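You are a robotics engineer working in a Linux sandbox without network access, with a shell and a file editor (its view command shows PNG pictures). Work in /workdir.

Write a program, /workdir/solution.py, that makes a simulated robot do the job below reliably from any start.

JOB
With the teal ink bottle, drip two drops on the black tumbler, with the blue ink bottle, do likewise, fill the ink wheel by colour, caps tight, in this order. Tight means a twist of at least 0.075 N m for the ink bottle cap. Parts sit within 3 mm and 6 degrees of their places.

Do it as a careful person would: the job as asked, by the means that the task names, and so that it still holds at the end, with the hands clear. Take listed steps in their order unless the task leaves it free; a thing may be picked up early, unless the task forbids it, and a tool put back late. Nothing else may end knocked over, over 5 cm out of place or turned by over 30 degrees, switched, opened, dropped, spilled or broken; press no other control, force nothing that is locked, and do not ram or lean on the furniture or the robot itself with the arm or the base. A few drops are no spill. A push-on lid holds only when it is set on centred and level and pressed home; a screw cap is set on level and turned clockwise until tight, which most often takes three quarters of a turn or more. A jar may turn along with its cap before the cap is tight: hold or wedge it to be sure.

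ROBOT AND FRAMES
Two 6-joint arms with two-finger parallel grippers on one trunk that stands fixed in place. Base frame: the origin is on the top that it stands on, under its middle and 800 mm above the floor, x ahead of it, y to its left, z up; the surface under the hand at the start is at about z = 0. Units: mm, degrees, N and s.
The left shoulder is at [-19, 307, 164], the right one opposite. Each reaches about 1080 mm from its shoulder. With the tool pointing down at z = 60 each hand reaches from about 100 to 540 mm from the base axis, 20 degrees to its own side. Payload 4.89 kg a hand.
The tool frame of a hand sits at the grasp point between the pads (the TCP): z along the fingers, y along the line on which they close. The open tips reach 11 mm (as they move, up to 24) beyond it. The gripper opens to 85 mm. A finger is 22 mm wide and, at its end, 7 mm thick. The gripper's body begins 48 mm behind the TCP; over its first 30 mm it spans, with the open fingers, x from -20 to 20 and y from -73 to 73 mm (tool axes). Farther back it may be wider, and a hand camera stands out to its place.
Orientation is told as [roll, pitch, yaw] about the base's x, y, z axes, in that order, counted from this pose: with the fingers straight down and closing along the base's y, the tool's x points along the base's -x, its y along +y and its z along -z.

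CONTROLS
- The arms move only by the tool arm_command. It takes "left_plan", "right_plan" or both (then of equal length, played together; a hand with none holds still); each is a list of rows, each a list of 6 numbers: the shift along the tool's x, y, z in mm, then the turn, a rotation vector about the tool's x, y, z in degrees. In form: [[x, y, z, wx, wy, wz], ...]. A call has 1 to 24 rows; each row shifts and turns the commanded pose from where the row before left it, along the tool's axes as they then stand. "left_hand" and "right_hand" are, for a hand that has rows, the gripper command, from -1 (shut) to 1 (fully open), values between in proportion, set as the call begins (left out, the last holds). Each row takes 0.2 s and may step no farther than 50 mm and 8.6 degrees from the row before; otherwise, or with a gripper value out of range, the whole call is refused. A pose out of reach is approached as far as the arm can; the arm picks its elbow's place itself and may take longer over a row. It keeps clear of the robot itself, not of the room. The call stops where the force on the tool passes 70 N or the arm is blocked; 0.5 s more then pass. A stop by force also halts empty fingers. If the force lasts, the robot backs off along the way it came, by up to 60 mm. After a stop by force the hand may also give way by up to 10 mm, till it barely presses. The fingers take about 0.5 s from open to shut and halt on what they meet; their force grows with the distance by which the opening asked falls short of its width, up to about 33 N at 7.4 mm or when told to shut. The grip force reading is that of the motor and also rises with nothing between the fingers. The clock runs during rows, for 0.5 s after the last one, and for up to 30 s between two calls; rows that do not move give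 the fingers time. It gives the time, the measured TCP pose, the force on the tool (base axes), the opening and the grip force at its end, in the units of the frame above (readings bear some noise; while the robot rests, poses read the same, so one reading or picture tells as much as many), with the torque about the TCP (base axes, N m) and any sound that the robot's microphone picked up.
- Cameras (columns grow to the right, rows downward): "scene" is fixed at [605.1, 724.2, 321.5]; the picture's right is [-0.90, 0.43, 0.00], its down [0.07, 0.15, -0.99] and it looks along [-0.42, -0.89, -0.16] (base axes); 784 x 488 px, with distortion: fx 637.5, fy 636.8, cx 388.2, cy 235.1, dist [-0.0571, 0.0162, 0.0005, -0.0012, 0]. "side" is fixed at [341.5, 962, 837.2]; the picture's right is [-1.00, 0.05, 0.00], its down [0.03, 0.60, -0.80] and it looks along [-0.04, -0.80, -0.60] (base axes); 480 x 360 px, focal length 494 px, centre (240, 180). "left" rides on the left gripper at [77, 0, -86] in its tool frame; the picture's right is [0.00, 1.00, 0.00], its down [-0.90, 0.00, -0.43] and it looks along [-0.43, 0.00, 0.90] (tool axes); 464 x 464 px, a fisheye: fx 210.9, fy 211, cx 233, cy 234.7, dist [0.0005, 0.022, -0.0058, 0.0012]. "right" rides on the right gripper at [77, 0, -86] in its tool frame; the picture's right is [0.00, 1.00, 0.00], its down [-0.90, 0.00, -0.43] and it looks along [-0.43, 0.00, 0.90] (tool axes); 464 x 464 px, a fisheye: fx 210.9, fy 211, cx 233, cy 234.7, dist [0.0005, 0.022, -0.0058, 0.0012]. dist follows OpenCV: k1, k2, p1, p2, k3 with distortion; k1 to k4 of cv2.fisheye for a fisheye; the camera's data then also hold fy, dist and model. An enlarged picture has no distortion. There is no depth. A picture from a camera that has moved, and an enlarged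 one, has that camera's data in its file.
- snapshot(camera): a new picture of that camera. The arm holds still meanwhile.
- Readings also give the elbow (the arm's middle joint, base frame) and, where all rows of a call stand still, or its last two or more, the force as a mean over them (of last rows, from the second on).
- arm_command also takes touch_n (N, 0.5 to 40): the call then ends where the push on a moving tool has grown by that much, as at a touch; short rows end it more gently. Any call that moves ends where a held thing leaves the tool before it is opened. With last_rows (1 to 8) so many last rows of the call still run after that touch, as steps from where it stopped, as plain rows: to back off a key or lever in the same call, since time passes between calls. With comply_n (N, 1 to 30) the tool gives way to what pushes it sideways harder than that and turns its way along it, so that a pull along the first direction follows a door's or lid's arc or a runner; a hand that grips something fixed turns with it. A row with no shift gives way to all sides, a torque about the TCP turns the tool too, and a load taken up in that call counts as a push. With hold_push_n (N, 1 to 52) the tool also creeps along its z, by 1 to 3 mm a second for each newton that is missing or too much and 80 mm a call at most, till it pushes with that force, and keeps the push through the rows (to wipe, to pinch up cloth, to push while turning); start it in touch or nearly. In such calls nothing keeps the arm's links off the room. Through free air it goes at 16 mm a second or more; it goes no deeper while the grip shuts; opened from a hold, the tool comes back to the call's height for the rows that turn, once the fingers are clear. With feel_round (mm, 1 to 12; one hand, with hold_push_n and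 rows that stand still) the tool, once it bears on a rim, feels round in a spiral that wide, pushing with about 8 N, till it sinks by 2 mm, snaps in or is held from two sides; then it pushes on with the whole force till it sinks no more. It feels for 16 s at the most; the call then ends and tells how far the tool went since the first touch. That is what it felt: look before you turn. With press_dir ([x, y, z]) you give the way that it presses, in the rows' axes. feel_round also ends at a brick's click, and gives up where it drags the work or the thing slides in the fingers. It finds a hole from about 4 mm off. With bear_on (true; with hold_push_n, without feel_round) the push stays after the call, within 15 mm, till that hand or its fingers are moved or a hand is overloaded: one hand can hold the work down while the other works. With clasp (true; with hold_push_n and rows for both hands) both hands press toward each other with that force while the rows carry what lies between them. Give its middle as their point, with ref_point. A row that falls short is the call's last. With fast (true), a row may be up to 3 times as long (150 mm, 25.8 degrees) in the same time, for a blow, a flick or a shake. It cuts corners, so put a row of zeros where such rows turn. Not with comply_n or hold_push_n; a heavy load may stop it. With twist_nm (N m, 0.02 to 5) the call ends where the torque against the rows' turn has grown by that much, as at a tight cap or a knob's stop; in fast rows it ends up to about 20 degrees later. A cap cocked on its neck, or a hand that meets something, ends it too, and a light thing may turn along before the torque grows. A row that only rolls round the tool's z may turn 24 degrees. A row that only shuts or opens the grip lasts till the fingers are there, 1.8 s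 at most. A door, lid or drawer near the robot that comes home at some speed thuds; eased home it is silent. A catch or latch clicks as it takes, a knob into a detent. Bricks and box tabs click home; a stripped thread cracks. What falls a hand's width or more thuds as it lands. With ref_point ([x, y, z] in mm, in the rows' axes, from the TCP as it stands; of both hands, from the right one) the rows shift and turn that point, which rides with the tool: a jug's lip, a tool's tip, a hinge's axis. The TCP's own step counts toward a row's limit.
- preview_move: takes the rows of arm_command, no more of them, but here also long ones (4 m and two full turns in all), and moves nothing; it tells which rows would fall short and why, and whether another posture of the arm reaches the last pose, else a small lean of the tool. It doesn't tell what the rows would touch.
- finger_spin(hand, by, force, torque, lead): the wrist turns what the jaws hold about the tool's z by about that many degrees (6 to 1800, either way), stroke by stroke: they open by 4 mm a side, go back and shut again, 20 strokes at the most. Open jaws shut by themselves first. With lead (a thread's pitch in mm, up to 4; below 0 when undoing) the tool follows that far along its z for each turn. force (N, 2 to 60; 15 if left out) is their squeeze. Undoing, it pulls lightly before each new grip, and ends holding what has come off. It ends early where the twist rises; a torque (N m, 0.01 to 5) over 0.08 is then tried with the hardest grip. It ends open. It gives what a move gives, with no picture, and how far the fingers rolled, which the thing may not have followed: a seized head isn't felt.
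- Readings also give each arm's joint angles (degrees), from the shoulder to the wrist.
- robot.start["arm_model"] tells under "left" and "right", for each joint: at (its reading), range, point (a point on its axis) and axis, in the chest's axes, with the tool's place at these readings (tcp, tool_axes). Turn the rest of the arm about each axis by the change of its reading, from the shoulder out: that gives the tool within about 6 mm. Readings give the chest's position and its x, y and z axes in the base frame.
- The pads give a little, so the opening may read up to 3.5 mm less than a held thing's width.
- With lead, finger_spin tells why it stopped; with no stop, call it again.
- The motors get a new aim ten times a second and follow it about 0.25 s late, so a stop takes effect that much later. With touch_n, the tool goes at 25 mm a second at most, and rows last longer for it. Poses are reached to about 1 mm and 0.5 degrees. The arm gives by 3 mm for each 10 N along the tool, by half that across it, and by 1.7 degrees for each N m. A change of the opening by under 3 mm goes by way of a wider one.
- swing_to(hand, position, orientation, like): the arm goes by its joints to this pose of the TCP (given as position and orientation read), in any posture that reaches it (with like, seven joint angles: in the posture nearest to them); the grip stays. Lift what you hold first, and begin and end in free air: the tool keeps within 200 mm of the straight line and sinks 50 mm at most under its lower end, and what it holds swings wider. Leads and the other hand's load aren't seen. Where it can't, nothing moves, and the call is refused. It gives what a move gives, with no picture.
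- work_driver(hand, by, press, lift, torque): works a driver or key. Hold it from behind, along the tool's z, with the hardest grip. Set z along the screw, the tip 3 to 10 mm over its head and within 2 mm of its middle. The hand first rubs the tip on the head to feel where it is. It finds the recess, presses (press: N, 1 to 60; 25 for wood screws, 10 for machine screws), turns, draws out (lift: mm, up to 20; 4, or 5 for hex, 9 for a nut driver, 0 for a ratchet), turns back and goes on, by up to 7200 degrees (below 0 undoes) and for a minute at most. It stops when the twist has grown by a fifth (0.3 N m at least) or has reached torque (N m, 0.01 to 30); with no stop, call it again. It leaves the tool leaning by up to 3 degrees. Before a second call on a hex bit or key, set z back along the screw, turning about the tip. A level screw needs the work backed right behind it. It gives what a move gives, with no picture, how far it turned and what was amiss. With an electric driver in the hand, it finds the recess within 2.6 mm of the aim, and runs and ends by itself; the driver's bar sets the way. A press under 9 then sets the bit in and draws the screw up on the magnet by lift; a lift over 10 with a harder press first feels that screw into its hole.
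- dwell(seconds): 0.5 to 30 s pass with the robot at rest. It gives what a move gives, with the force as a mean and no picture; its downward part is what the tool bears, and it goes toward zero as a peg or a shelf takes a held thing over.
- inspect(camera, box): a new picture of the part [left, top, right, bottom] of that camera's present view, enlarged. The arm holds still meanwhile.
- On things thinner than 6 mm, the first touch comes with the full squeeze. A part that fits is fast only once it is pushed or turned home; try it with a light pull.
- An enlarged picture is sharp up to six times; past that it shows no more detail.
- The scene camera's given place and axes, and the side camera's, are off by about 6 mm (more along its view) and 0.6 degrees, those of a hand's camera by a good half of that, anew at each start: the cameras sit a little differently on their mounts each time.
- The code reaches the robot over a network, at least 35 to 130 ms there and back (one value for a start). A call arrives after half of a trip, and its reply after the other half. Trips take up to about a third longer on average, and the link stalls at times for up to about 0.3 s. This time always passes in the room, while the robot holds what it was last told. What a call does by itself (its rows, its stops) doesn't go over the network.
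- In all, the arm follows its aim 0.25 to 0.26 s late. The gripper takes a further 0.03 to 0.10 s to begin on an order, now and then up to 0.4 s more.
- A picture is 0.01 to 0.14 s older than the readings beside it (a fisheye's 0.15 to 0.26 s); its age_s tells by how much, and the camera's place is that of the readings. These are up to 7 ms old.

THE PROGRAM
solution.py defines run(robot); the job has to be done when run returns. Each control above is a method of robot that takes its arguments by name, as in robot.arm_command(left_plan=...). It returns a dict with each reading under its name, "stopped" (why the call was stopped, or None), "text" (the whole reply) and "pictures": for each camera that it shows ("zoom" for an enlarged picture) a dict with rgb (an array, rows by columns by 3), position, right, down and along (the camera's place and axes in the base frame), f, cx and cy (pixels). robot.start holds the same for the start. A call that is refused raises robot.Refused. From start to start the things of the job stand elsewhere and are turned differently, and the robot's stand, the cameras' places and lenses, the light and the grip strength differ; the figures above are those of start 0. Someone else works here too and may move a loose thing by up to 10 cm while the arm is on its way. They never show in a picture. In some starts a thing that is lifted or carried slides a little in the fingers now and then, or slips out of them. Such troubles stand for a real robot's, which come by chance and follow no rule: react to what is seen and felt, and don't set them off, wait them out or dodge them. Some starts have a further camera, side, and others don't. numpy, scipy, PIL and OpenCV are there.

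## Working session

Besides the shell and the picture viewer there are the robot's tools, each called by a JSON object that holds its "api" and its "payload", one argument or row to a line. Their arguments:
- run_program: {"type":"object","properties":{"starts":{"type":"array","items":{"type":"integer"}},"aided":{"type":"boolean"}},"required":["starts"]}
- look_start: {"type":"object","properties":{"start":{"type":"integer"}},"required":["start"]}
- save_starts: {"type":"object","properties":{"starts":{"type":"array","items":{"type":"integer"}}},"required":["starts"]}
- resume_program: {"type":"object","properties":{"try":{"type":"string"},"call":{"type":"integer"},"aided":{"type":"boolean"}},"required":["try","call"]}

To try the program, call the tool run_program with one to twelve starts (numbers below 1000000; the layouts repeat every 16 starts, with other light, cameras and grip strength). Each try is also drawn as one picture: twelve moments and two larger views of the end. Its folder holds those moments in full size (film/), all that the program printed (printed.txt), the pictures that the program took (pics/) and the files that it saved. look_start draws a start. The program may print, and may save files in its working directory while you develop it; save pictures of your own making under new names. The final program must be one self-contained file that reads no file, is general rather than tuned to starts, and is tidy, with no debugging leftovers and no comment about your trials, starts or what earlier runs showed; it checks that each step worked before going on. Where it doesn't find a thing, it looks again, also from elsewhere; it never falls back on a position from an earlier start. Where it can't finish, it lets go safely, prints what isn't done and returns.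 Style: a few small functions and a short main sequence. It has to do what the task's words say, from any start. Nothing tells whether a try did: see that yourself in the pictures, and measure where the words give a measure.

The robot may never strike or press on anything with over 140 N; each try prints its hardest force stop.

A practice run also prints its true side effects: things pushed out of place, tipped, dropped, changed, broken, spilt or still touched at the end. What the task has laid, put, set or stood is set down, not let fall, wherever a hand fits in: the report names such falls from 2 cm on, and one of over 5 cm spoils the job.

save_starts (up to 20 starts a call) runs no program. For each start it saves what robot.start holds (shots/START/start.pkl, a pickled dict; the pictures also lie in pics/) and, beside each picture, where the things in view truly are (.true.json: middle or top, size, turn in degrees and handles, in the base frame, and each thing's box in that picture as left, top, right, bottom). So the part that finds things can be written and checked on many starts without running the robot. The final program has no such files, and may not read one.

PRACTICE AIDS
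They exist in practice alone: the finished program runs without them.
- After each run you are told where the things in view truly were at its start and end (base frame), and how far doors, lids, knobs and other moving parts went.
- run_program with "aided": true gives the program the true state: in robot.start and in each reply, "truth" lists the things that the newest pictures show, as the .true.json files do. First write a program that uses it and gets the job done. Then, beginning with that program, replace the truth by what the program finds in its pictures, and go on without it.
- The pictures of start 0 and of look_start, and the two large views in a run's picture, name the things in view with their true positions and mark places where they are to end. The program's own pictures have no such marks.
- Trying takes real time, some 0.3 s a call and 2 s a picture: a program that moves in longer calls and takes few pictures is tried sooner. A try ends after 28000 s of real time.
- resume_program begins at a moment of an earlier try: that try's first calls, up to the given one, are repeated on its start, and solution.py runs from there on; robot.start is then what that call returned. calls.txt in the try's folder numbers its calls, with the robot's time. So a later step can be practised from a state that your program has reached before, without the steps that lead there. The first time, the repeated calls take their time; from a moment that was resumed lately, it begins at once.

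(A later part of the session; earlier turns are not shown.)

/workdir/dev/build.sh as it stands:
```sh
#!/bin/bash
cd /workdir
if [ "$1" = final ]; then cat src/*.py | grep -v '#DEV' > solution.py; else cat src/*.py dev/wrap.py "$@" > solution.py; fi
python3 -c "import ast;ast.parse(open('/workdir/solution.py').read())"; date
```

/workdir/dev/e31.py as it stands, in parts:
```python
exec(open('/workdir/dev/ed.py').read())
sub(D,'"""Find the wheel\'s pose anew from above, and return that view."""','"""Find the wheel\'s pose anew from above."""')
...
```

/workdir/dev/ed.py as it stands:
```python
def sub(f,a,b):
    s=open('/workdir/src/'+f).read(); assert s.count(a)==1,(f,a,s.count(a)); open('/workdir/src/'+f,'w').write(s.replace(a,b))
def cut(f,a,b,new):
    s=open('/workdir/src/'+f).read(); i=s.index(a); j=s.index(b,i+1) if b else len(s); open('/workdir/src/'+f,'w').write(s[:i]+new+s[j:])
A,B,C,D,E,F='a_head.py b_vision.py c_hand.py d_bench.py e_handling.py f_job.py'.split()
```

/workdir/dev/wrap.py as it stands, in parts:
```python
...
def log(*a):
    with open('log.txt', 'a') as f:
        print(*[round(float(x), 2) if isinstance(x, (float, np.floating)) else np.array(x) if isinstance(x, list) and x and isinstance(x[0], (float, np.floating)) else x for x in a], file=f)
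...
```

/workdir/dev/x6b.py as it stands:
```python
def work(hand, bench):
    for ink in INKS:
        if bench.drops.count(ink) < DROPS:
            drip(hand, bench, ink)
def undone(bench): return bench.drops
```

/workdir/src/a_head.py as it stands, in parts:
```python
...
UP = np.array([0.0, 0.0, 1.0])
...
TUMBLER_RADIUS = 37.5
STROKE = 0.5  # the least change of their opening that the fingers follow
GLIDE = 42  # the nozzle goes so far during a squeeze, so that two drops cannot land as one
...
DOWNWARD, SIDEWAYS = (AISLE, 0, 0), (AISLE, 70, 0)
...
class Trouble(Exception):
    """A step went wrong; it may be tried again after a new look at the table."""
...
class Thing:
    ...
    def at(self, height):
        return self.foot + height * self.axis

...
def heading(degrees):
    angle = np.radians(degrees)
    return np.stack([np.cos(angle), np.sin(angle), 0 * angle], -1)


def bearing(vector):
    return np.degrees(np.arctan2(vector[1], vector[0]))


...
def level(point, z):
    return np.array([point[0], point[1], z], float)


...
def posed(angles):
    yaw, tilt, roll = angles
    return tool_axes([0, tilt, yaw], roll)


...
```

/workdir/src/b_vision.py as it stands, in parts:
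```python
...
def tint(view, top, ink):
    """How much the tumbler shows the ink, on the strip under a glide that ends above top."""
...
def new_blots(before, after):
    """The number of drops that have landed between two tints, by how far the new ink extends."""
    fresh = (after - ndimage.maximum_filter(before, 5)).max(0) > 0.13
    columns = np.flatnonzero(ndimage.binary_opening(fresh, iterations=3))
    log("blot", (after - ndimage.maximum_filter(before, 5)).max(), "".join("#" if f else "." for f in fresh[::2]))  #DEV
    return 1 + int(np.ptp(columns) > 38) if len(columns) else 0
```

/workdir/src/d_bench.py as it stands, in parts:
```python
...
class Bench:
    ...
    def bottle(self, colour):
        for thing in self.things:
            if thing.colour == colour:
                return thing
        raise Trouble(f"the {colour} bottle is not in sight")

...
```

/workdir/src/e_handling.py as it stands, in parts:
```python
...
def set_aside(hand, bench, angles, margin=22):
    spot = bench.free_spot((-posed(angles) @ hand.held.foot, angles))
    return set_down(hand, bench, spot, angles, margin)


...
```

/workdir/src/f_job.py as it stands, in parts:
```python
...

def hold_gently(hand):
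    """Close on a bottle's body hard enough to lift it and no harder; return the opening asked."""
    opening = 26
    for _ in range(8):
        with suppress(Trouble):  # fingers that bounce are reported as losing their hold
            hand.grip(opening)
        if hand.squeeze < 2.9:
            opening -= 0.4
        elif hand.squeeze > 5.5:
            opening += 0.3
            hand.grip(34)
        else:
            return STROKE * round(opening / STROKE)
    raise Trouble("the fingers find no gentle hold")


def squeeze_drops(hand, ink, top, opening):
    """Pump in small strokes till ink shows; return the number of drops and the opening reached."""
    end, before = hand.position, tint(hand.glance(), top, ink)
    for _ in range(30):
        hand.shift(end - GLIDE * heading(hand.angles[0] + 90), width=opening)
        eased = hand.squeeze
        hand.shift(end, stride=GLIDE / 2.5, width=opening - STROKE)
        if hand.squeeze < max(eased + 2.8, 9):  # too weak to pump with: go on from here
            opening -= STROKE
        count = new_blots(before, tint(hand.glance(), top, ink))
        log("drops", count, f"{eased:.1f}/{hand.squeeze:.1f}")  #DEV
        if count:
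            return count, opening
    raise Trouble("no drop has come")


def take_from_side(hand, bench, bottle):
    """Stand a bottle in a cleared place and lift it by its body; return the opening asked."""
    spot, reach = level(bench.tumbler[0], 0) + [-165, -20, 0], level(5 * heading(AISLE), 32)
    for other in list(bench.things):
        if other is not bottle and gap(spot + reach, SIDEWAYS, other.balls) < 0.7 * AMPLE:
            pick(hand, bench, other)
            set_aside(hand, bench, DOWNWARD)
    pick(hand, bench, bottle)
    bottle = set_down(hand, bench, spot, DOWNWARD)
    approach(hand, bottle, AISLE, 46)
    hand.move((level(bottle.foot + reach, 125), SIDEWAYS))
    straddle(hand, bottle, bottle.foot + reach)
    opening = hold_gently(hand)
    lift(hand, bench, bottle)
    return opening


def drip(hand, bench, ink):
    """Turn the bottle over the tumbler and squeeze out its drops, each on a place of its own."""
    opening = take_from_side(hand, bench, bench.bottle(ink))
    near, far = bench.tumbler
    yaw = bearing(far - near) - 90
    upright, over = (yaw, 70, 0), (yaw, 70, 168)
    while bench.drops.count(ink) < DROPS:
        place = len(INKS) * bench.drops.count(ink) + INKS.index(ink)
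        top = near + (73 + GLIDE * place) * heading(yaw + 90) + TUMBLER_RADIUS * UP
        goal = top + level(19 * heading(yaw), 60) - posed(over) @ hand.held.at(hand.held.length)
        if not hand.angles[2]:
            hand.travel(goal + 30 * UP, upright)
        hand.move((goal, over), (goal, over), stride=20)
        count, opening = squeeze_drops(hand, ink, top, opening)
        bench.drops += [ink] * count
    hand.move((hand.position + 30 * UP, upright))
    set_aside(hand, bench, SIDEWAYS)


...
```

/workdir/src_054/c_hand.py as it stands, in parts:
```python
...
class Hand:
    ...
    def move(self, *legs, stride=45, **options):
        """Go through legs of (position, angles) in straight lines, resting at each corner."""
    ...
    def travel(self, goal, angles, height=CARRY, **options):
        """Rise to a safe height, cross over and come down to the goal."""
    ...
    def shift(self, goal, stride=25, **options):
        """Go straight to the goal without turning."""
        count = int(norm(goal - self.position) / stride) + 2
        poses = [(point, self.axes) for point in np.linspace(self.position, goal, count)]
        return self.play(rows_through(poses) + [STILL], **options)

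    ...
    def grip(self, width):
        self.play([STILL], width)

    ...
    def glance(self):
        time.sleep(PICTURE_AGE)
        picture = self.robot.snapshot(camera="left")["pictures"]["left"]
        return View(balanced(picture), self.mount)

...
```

```bash
cd /workdir && sed -n 138,212p runs/065_start76/log.txt | cut -c1-220
```

```text
  #72 inspect
locate open teal 0.56 [179.77  -1.39   0.  ] [180.65   0.37   0.  ] [0. 0. 1.]
  #73 arm_c plan=12 t 128.3 [186.1  -1.1 124.6] [ -0.5  70.  -20.4] F [ 0.   0.  -0.3] M 0.0 w 46.5 g 0.1 q7 8.1  
  #74 arm_c plan=2 t 129.2 [184.5  -0.3 114.4] [ -0.5  70.  -20.4] F [ 0.7 -0.1 -0.2] M 0.01 w 46.5 g 0.1 q7 8.1  
  #75 arm_c plan=2 t 130.2 [185.9  -1.  113.2] [ -0.5  69.9 -20.4] F [0.8 0.  1.3] M 0.0 w 46.5 g 0.1 q7 8.1  
  #76 arm_c plan=18 touch_n=5 t 134.4 [186.3  -1.6  32.4] [ -0.5  70.  -20.4] F [0.2 0.  1.2] M -0.04 w 46.5 g 0.2 q7 8.1  
  #77 arm_c plan=1 hand=26.0 t 136.1 [186.3  -1.6  32.4] [ -0.5  69.9 -20.4] F [-0.6 -0.9  0.7] M -0.03 w 27.6 g 40.9 q7 8.1  
  #78 arm_c plan=1 hand=34.0 t 137.1 [186.3  -1.6  32.4] [ -0.5  69.9 -20.4] F [ 0.6  0.4 -0.3] M -0.04 w 34.2 g 0.0 q7 8.1  
  #79 arm_c plan=1 hand=26.3 t 138.1 [186.3  -1.6  32.4] [ -0.5  69.9 -20.4] F [-0.1 -0.2  1. ] M -0.02 w 27.6 g 4.0 q7 8.1  
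  #80 arm_c plan=8 t 140.2 [186.5  -4.2 189.1] [ -0.5  69.9 -20.4] F [ 0.3 -0.1  0.3] M -0.02 w 27.6 g 3.6 q7 8.2  
  #81 arm_c plan=7 t 142.2 [337.7  83.  268. ] [ 0.6 69.9 -0.9] F [-1.1  0.2 -0.8] M -0.01 w 27.6 g 4.2 q7 7.4  
  #82 arm_c plan=24 t 147.6 [334.5  80.4 237.1] [ -30.4  -66.7 -149.4] F [-0.6  0.4  0.2] M 0.01 w 27.6 g 4.0 q7 -160.6  
  #83 arm_c plan=3 t 148.7 [334.5  80.5 237.3] [ -30.3  -66.7 -149.4] F [ 1.   1.1 -0.6] M -0.01 w 27.6 g 4.5 q7 -160.6  
  #84 snapshot
  #85 arm_c plan=3 hand=26.5 t 150.3 [333.6  38.9 236.4] [ -30.4  -66.7 -149.4] F [ 0.5 -0.3 -0.4] M -0.03 w 27.6 g 4.3 q7 -159.2  
  #86 arm_c plan=4 hand=26.0 t 151.6 [334.8  79.9 238.7] [ -30.3  -66.7 -149.4] F [-0.1 -0.4 -0.7] M -0.02 w 27.6 g 4.3 q7 -160.6  
  #87 snapshot
blot 0.04 ....................................................................
drops 0 4.3/4.3
  #88 arm_c plan=3 hand=26.0 t 153.2 [331.9  38.9 236.4] [ -30.4  -66.7 -149.4] F [-0.8  0.8  0.2] M 0.01 w 27.6 g 4.4 q7 -159.1  
  #89 arm_c plan=4 hand=25.5 t 154.5 [334.1  79.7 237.6] [ -30.3  -66.7 -149.3] F [-0.2  0.9 -0.1] M -0.03 w 27.6 g 8.9 q7 -160.5  
  #90 snapshot
blot 0.64 ..............#############.....############........................
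drops 2 4.4/8.9
  #91 arm_c plan=24 t 160.3 [333.6  79.3 267.1] [-1.2 70.1 -2.8] F [ 0.5 -0.6 -0.5] M 0.0 w 27.6 g 8.1 q7 6.8  
  #92 arm_c plan=1 t 161.1 [333.6  79.3 267.1] [-1.5 70.1 -3.1] F [ 0.2  0.1 -0.7] M 0.03 w 27.6 g 8.1 q7 6.7  
  #93 arm_c plan=13 t 164.3 [129.9  12.9  54.3] [  1.1  69.8 -18.7] F [-0.1 -0.3 -0.3] M -0.01 w 27.6 g 8.9 q7 10.0  
  #94 arm_c plan=2 t 165.3 [130.9  12.2  54.2] [  1.1  69.8 -18.7] F [-0.5  0.5  0.2] M 0.01 w 27.6 g 8.6 q7 9.9  
  #95 arm_c plan=2 t 166.3 [131.   12.2  54.3] [  1.1  69.8 -18.7] F [ 0.8 -0.3  0.5] M 0.03 w 27.6 g 9.0 q7 9.9  
  #96 arm_c plan=7 touch_n=3 t 168.2 [131.4  10.9  32.2] [  1.1  69.8 -18.7] F [-0.1 -0.6 -0.6] M 0.0 w 27.6 g 8.2 q7 10.0 STOP stopped in row 7 (left hand): the force on the tool changed by as much as was asked; the com
  #97 arm_c plan=1 hand=43.6 t 169.1 [131.4  10.9  32.2] [  1.1  69.8 -18.7] F [-0.3 -0.3  0.3] M -0.02 w 43.8 g 0.0 q7 10.0  
  #98 arm_c plan=6 t 170.9 [128.3  10.8 135.1] [  1.1  69.7 -18.7] F [0.2 0.5 0.8] M 0.01 w 43.8 g 0.0 q7 10.1  
  #99 arm_c plan=18 hand=35.0 t 175.1 [ 207.1 -253.7  135.8] [  0.1   0.2 -19.9] F [-0.9  0.6  0. ] M 0.0 w 34.9 g 0.1 q7 46.5  
  #100 inspect
locate open blue 0.5 [ 205.73 -253.59    0.  ] [ 205.06 -253.58    0.  ] [0. 0. 1.]
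  #101 arm_c plan=2 t 176.5 [ 205.3 -253.3  113.1] [  0.2   0.2 -19.9] F [ 0.3 -0.5  0.2] M 0.01 w 34.9 g 0.1 q7 46.6  
  #102 arm_c plan=8 touch_n=5 t 178.6 [ 207.5 -252.2   78.3] [  0.1   0.2 -19.9] F [-1.1 -0.3 -0.2] M 0.03 w 34.9 g 0.0 q7 46.4  
  #103 arm_c plan=1 hand=0.0 t 179.6 [ 207.5 -252.2   78.3] [  0.1   0.2 -19.9] F [ 0.5  0.  -0.6] M -0.02 w 14.8 g 42.1 q7 46.4  
  #104 arm_c plan=6 t 181.3 [ 207.1 -252.6  191. ] [  0.1   0.2 -19.9] F [-0.4  0.  -0.5] M -0.01 w 14.8 g 42.0 q7 46.5  
  #105 arm_c plan=11 t 184.1 [179.3   0.5  95.9] [ -0.1   0.1 -19.9] F [-0.3  0.  -0.4] M -0.02 w 14.8 g 42.0 q7 36.2  
  #106 arm_c plan=2 t 185.1 [182.8  -2.4 100.7] [ -0.1   0.1 -19.9] F [0.2 0.3 0.4] M -0.01 w 14.8 g 41.4 q7 36.1  
  #107 arm_c plan=2 t 186.1 [181.7  -2.7 101.8] [ -0.1   0.1 -19.9] F [-0.7  0.6  0.3] M 0.01 w 14.8 g 41.7 q7 36.2  
  #108 arm_c plan=8 touch_n=3 t 188.1 [181.2  -4.8  78. ] [ -0.1   0.1 -19.9] F [0.1 0.8 0.9] M -0.02 w 14.8 g 42.1 q7 36.4 STOP stopped in row 8 (left hand): the force on the tool changed by as much as was asked; the co
  #109 arm_c plan=1 hand=30.8 t 189.1 [181.2  -4.7  77.9] [ -0.1   0.1 -19.9] F [-0.1 -0.2  0.7] M 0.03 w 31.0 g 0.1 q7 36.4  
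  #110 arm_c plan=4 t 190.4 [182.   -5.5 135.6] [ -0.1   0.1 -19.9] F [0.3 0.4 0.8] M 0.01 w 31.0 g 0.2 q7 36.4  
  #111 arm_c plan=3 hand=46.0 t 191.6 [179.5  -1.3 135.3] [ -0.1   0.1 -19.9] F [ 0.7 -0.9 -0.6] M -0.01 w 46.6 g 0.1 q7 36.3  
  #112 inspect
locate open blue 0.49 [179.77  -1.39   0.  ] [178.25  -3.93   0.  ] [0. 0. 1.]
  #113 arm_c plan=12 t 195.0 [183.   -4.8 124.7] [  0.2  69.7 -20. ] F [-0.3 -0.4  0.7] M 0.0 w 46.6 g 0.1 q7 8.6  
  #114 arm_c plan=2 t 195.9 [181.6  -5.2 113.5] [  0.2  69.6 -20. ] F [-0.1 -0.7 -0.7] M 0.0 w 46.6 g 0.0 q7 8.6  
  #115 arm_c plan=2 t 196.9 [183.   -6.1 114.3] [  0.2  69.6 -20. ] F [ 0.2 -0.6  0.1] M -0.02 w 46.6 g 0.0 q7 8.6  
  #116 arm_c plan=18 touch_n=5 t 201.1 [182.   -6.1  32.1] [  0.2  69.6 -20. ] F [-1.1  0.5  0.7] M 0.02 w 46.6 g 0.1 q7 8.7  
  #117 arm_c plan=1 hand=26.0 t 202.5 [182.   -6.1  32. ] [  0.2  69.6 -20. ] F [-0.3 -0.1 -0.2] M 0.0 w 27.8 g 6.7 q7 8.7  
  #118 arm_c plan=1 hand=34.0 t 203.5 [182.   -6.1  32. ] [  0.2  69.6 -20. ] F [0.  0.5 1.2] M 0.01 w 33.8 g 0.0 q7 8.7  
  #119 arm_c plan=1 hand=26.3 t 204.5 [182.   -6.1  32. ] [  0.2  69.6 -20. ] F [-0.3  0.3 -0.9] M -0.01 w 27.6 g 2.6 q7 8.7  
  #120 arm_c plan=1 hand=25.9 t 205.2 [182.   -6.1  32. ] [  0.2  69.6 -20. ] F [-0.3 -0.3 -0.4] M -0.04 w 27.6 g 2.0 q7 8.7  
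  #121 arm_c plan=1 hand=25.5 t 206.2 [182.   -6.1  32. ] [  0.2  69.6 -20. ] F [-0.5 -0.2 -0.2] M 0.02 w 27.6 g 10.0 q7 8.7  
  #122 arm_c plan=1 hand=34.0 t 207.2 [181.9  -6.1  31.9] [  0.2  69.6 -20. ] F [ 0.7 -0.8 -0.9] M -0.01 w 33.8 g 0.0 q7 8.7  
  #123 arm_c plan=1 hand=25.8 t 208.1 [182.   -6.2  32. ] [  0.2  69.6 -20. ] F [ 0.4 -0.2  0.5] M -0.03 w 27.7 g 5.2 q7 8.7  
  #124 arm_c plan=8 t 210.3 [183.2  -7.2 191.3] [  0.6  69.8 -19.6] F [0.1 0.3 0.4] M -0.04 w 27.7 g 5.2 q7 8.7  
  #125 arm_c plan=7 t 212.2 [336.9 123.9 265.8] [ 0.2 69.9 -1.4] F [-0.3 -0.1 -0.5] M -0.03 w 27.7 g 5.1 q7 5.8  
  #126 arm_c plan=24 t 217.6 [334.3 123.2 235.5] [ -30.3  -67.1 -149.2] F [-0.1 -0.6 -0.3] M -0.01 w 27.7 g 5.5 q7 -162.3  
  #127 arm_c plan=3 t 218.8 [334.4 123.3 235.8] [ -30.6  -66.9 -148.9] F [-0.2  0.3 -0.8] M -0.01 w 27.7 g 5.7 q7 -162.2  
  #128 snapshot
  #129 arm_c plan=3 hand=26.0 t 220.3 [332.1  79.3 234.6] [ -30.6  -66.9 -149. ] F [ 0.9 -0.1 -1.1] M -0.02 w 27.7 g 4.9 q7 -160.6  
  #130 arm_c plan=4 hand=25.5 t 221.7 [335.  123.8 236.5] [ -30.6  -67.  -148.9] F [ 0.1 -0.5 -0.7] M 0.0 w 27.7 g 5.7 q7 -162.2  
  #131 snapshot
blot 0.03 ....................................................................
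drops 0 4.9/5.7
  #132 arm_c plan=3 hand=25.5 t 223.2 [334.5  82.1 235.3] [ -30.6  -66.9 -149. ] F [-0.7  0.4  0.3] M 0.0 w 27.7 g 5.4 q7 -160.8  
  #133 arm_c plan=4 hand=25.0 t 224.6 [334.  123.7 238.2] [ -29.9  -67.  -149.6] F [0.  0.6 0.4] M -0.04 w 27.7 g 11.6 q7 -162.5  
  #134 snapshot
blot 0.3 ...........#############............................................
drops 1 5.4/11.6
  #135 arm_c plan=9 t 227.3 [337.4 207.7 234.4] [ -29.9  -67.  -149.6] F [ 0.3 -0.6  0. ] M 0.02 w 27.7 g 10.5 q7 -165.4  
```

```bash
cd /workdir && cat > /tmp/e.py <<'EOF'
exec(open('/workdir/dev/ed.py').read())
cut(F,'def hold_gently','def take_from_side','''def hold_gently(hand):
    """Close on a bottle's body hard enough to lift it and no harder; return the opening asked."""
    opening = 26
    for _ in range(10):
        with suppress(Trouble):  # fingers that bounce are reported as losing their hold
            hand.grip(opening)
        if hand.squeeze < 2.9:
            opening -= STROKE
        elif hand.squeeze > 5.5:
            opening += 0.3
            hand.grip(34)
        else:
            return opening
    raise Trouble("the fingers find no gentle hold")


def squeeze_drops(hand, ink, top, opening, depth):
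    """Pump till ink shows; return the number of drops and the depth of stroke that gave them."""
    end, before = hand.position, tint(hand.glance(), top, ink)
    for stroke in range(40):
        hand.shift(end - GLIDE * heading(hand.angles[0] + 90), width=opening)
        eased = hand.squeeze
        hand.shift(end, stride=GLIDE / 2.5, width=opening - depth)
        count = new_blots(before, tint(hand.glance(), top, ink))
        log("drops", count, f"{depth:g}:{eased:.1f}/{hand.squeeze:.1f}")  #DEV
        if count:
            return count, depth
        if hand.squeeze - eased < 3 + 0.1 * stroke:  # too weak to pump with
            depth += STROKE / 2
    raise Trouble("no drop has come")


''')
sub(F,"    opening = take_from_side(hand, bench, bench.bottle(ink))\n","    opening, depth = take_from_side(hand, bench, bench.bottle(ink)), STROKE\n")
sub(F,"count, opening = squeeze_drops(hand, ink, top, opening)","count, depth = squeeze_drops(hand, ink, top, opening, depth)")
EOF
python3 /tmp/e.py; cat > dev/x15.py <<'EOF'
DROPS = 4
def drip(hand, bench, ink):
    opening, depth = take_from_side(hand, bench, bench.bottle(ink)), STROKE
    near, far = bench.tumbler
    yaw = bearing(far - near) - 90
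    upright, over = (yaw, 70, 0), (yaw, 70, 168)
    log("drops", 0, "|")
    while bench.drops.count(ink) < DROPS:
        place = bench.drops.count(ink)
        top = near + (73 + GLIDE * place - 18 * (ink == "teal")) * heading(yaw + 90) + TUMBLER_RADIUS * UP
        goal = top + level(19 * heading(yaw), 60) - posed(over) @ hand.held.at(hand.held.length)
        if not hand.angles[2]:
            hand.travel(goal + 30 * UP, upright)
        hand.move((goal, over), (goal, over), stride=20)
        count, depth = squeeze_drops(hand, ink, top, opening, depth)
        bench.drops += [ink] * count
    hand.move((hand.position + 30 * UP, upright))
    set_aside(hand, bench, SIDEWAYS)
EOF
dev/build.sh dev/x15.py dev/x6b.py
```

```text
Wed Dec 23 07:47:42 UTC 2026
```

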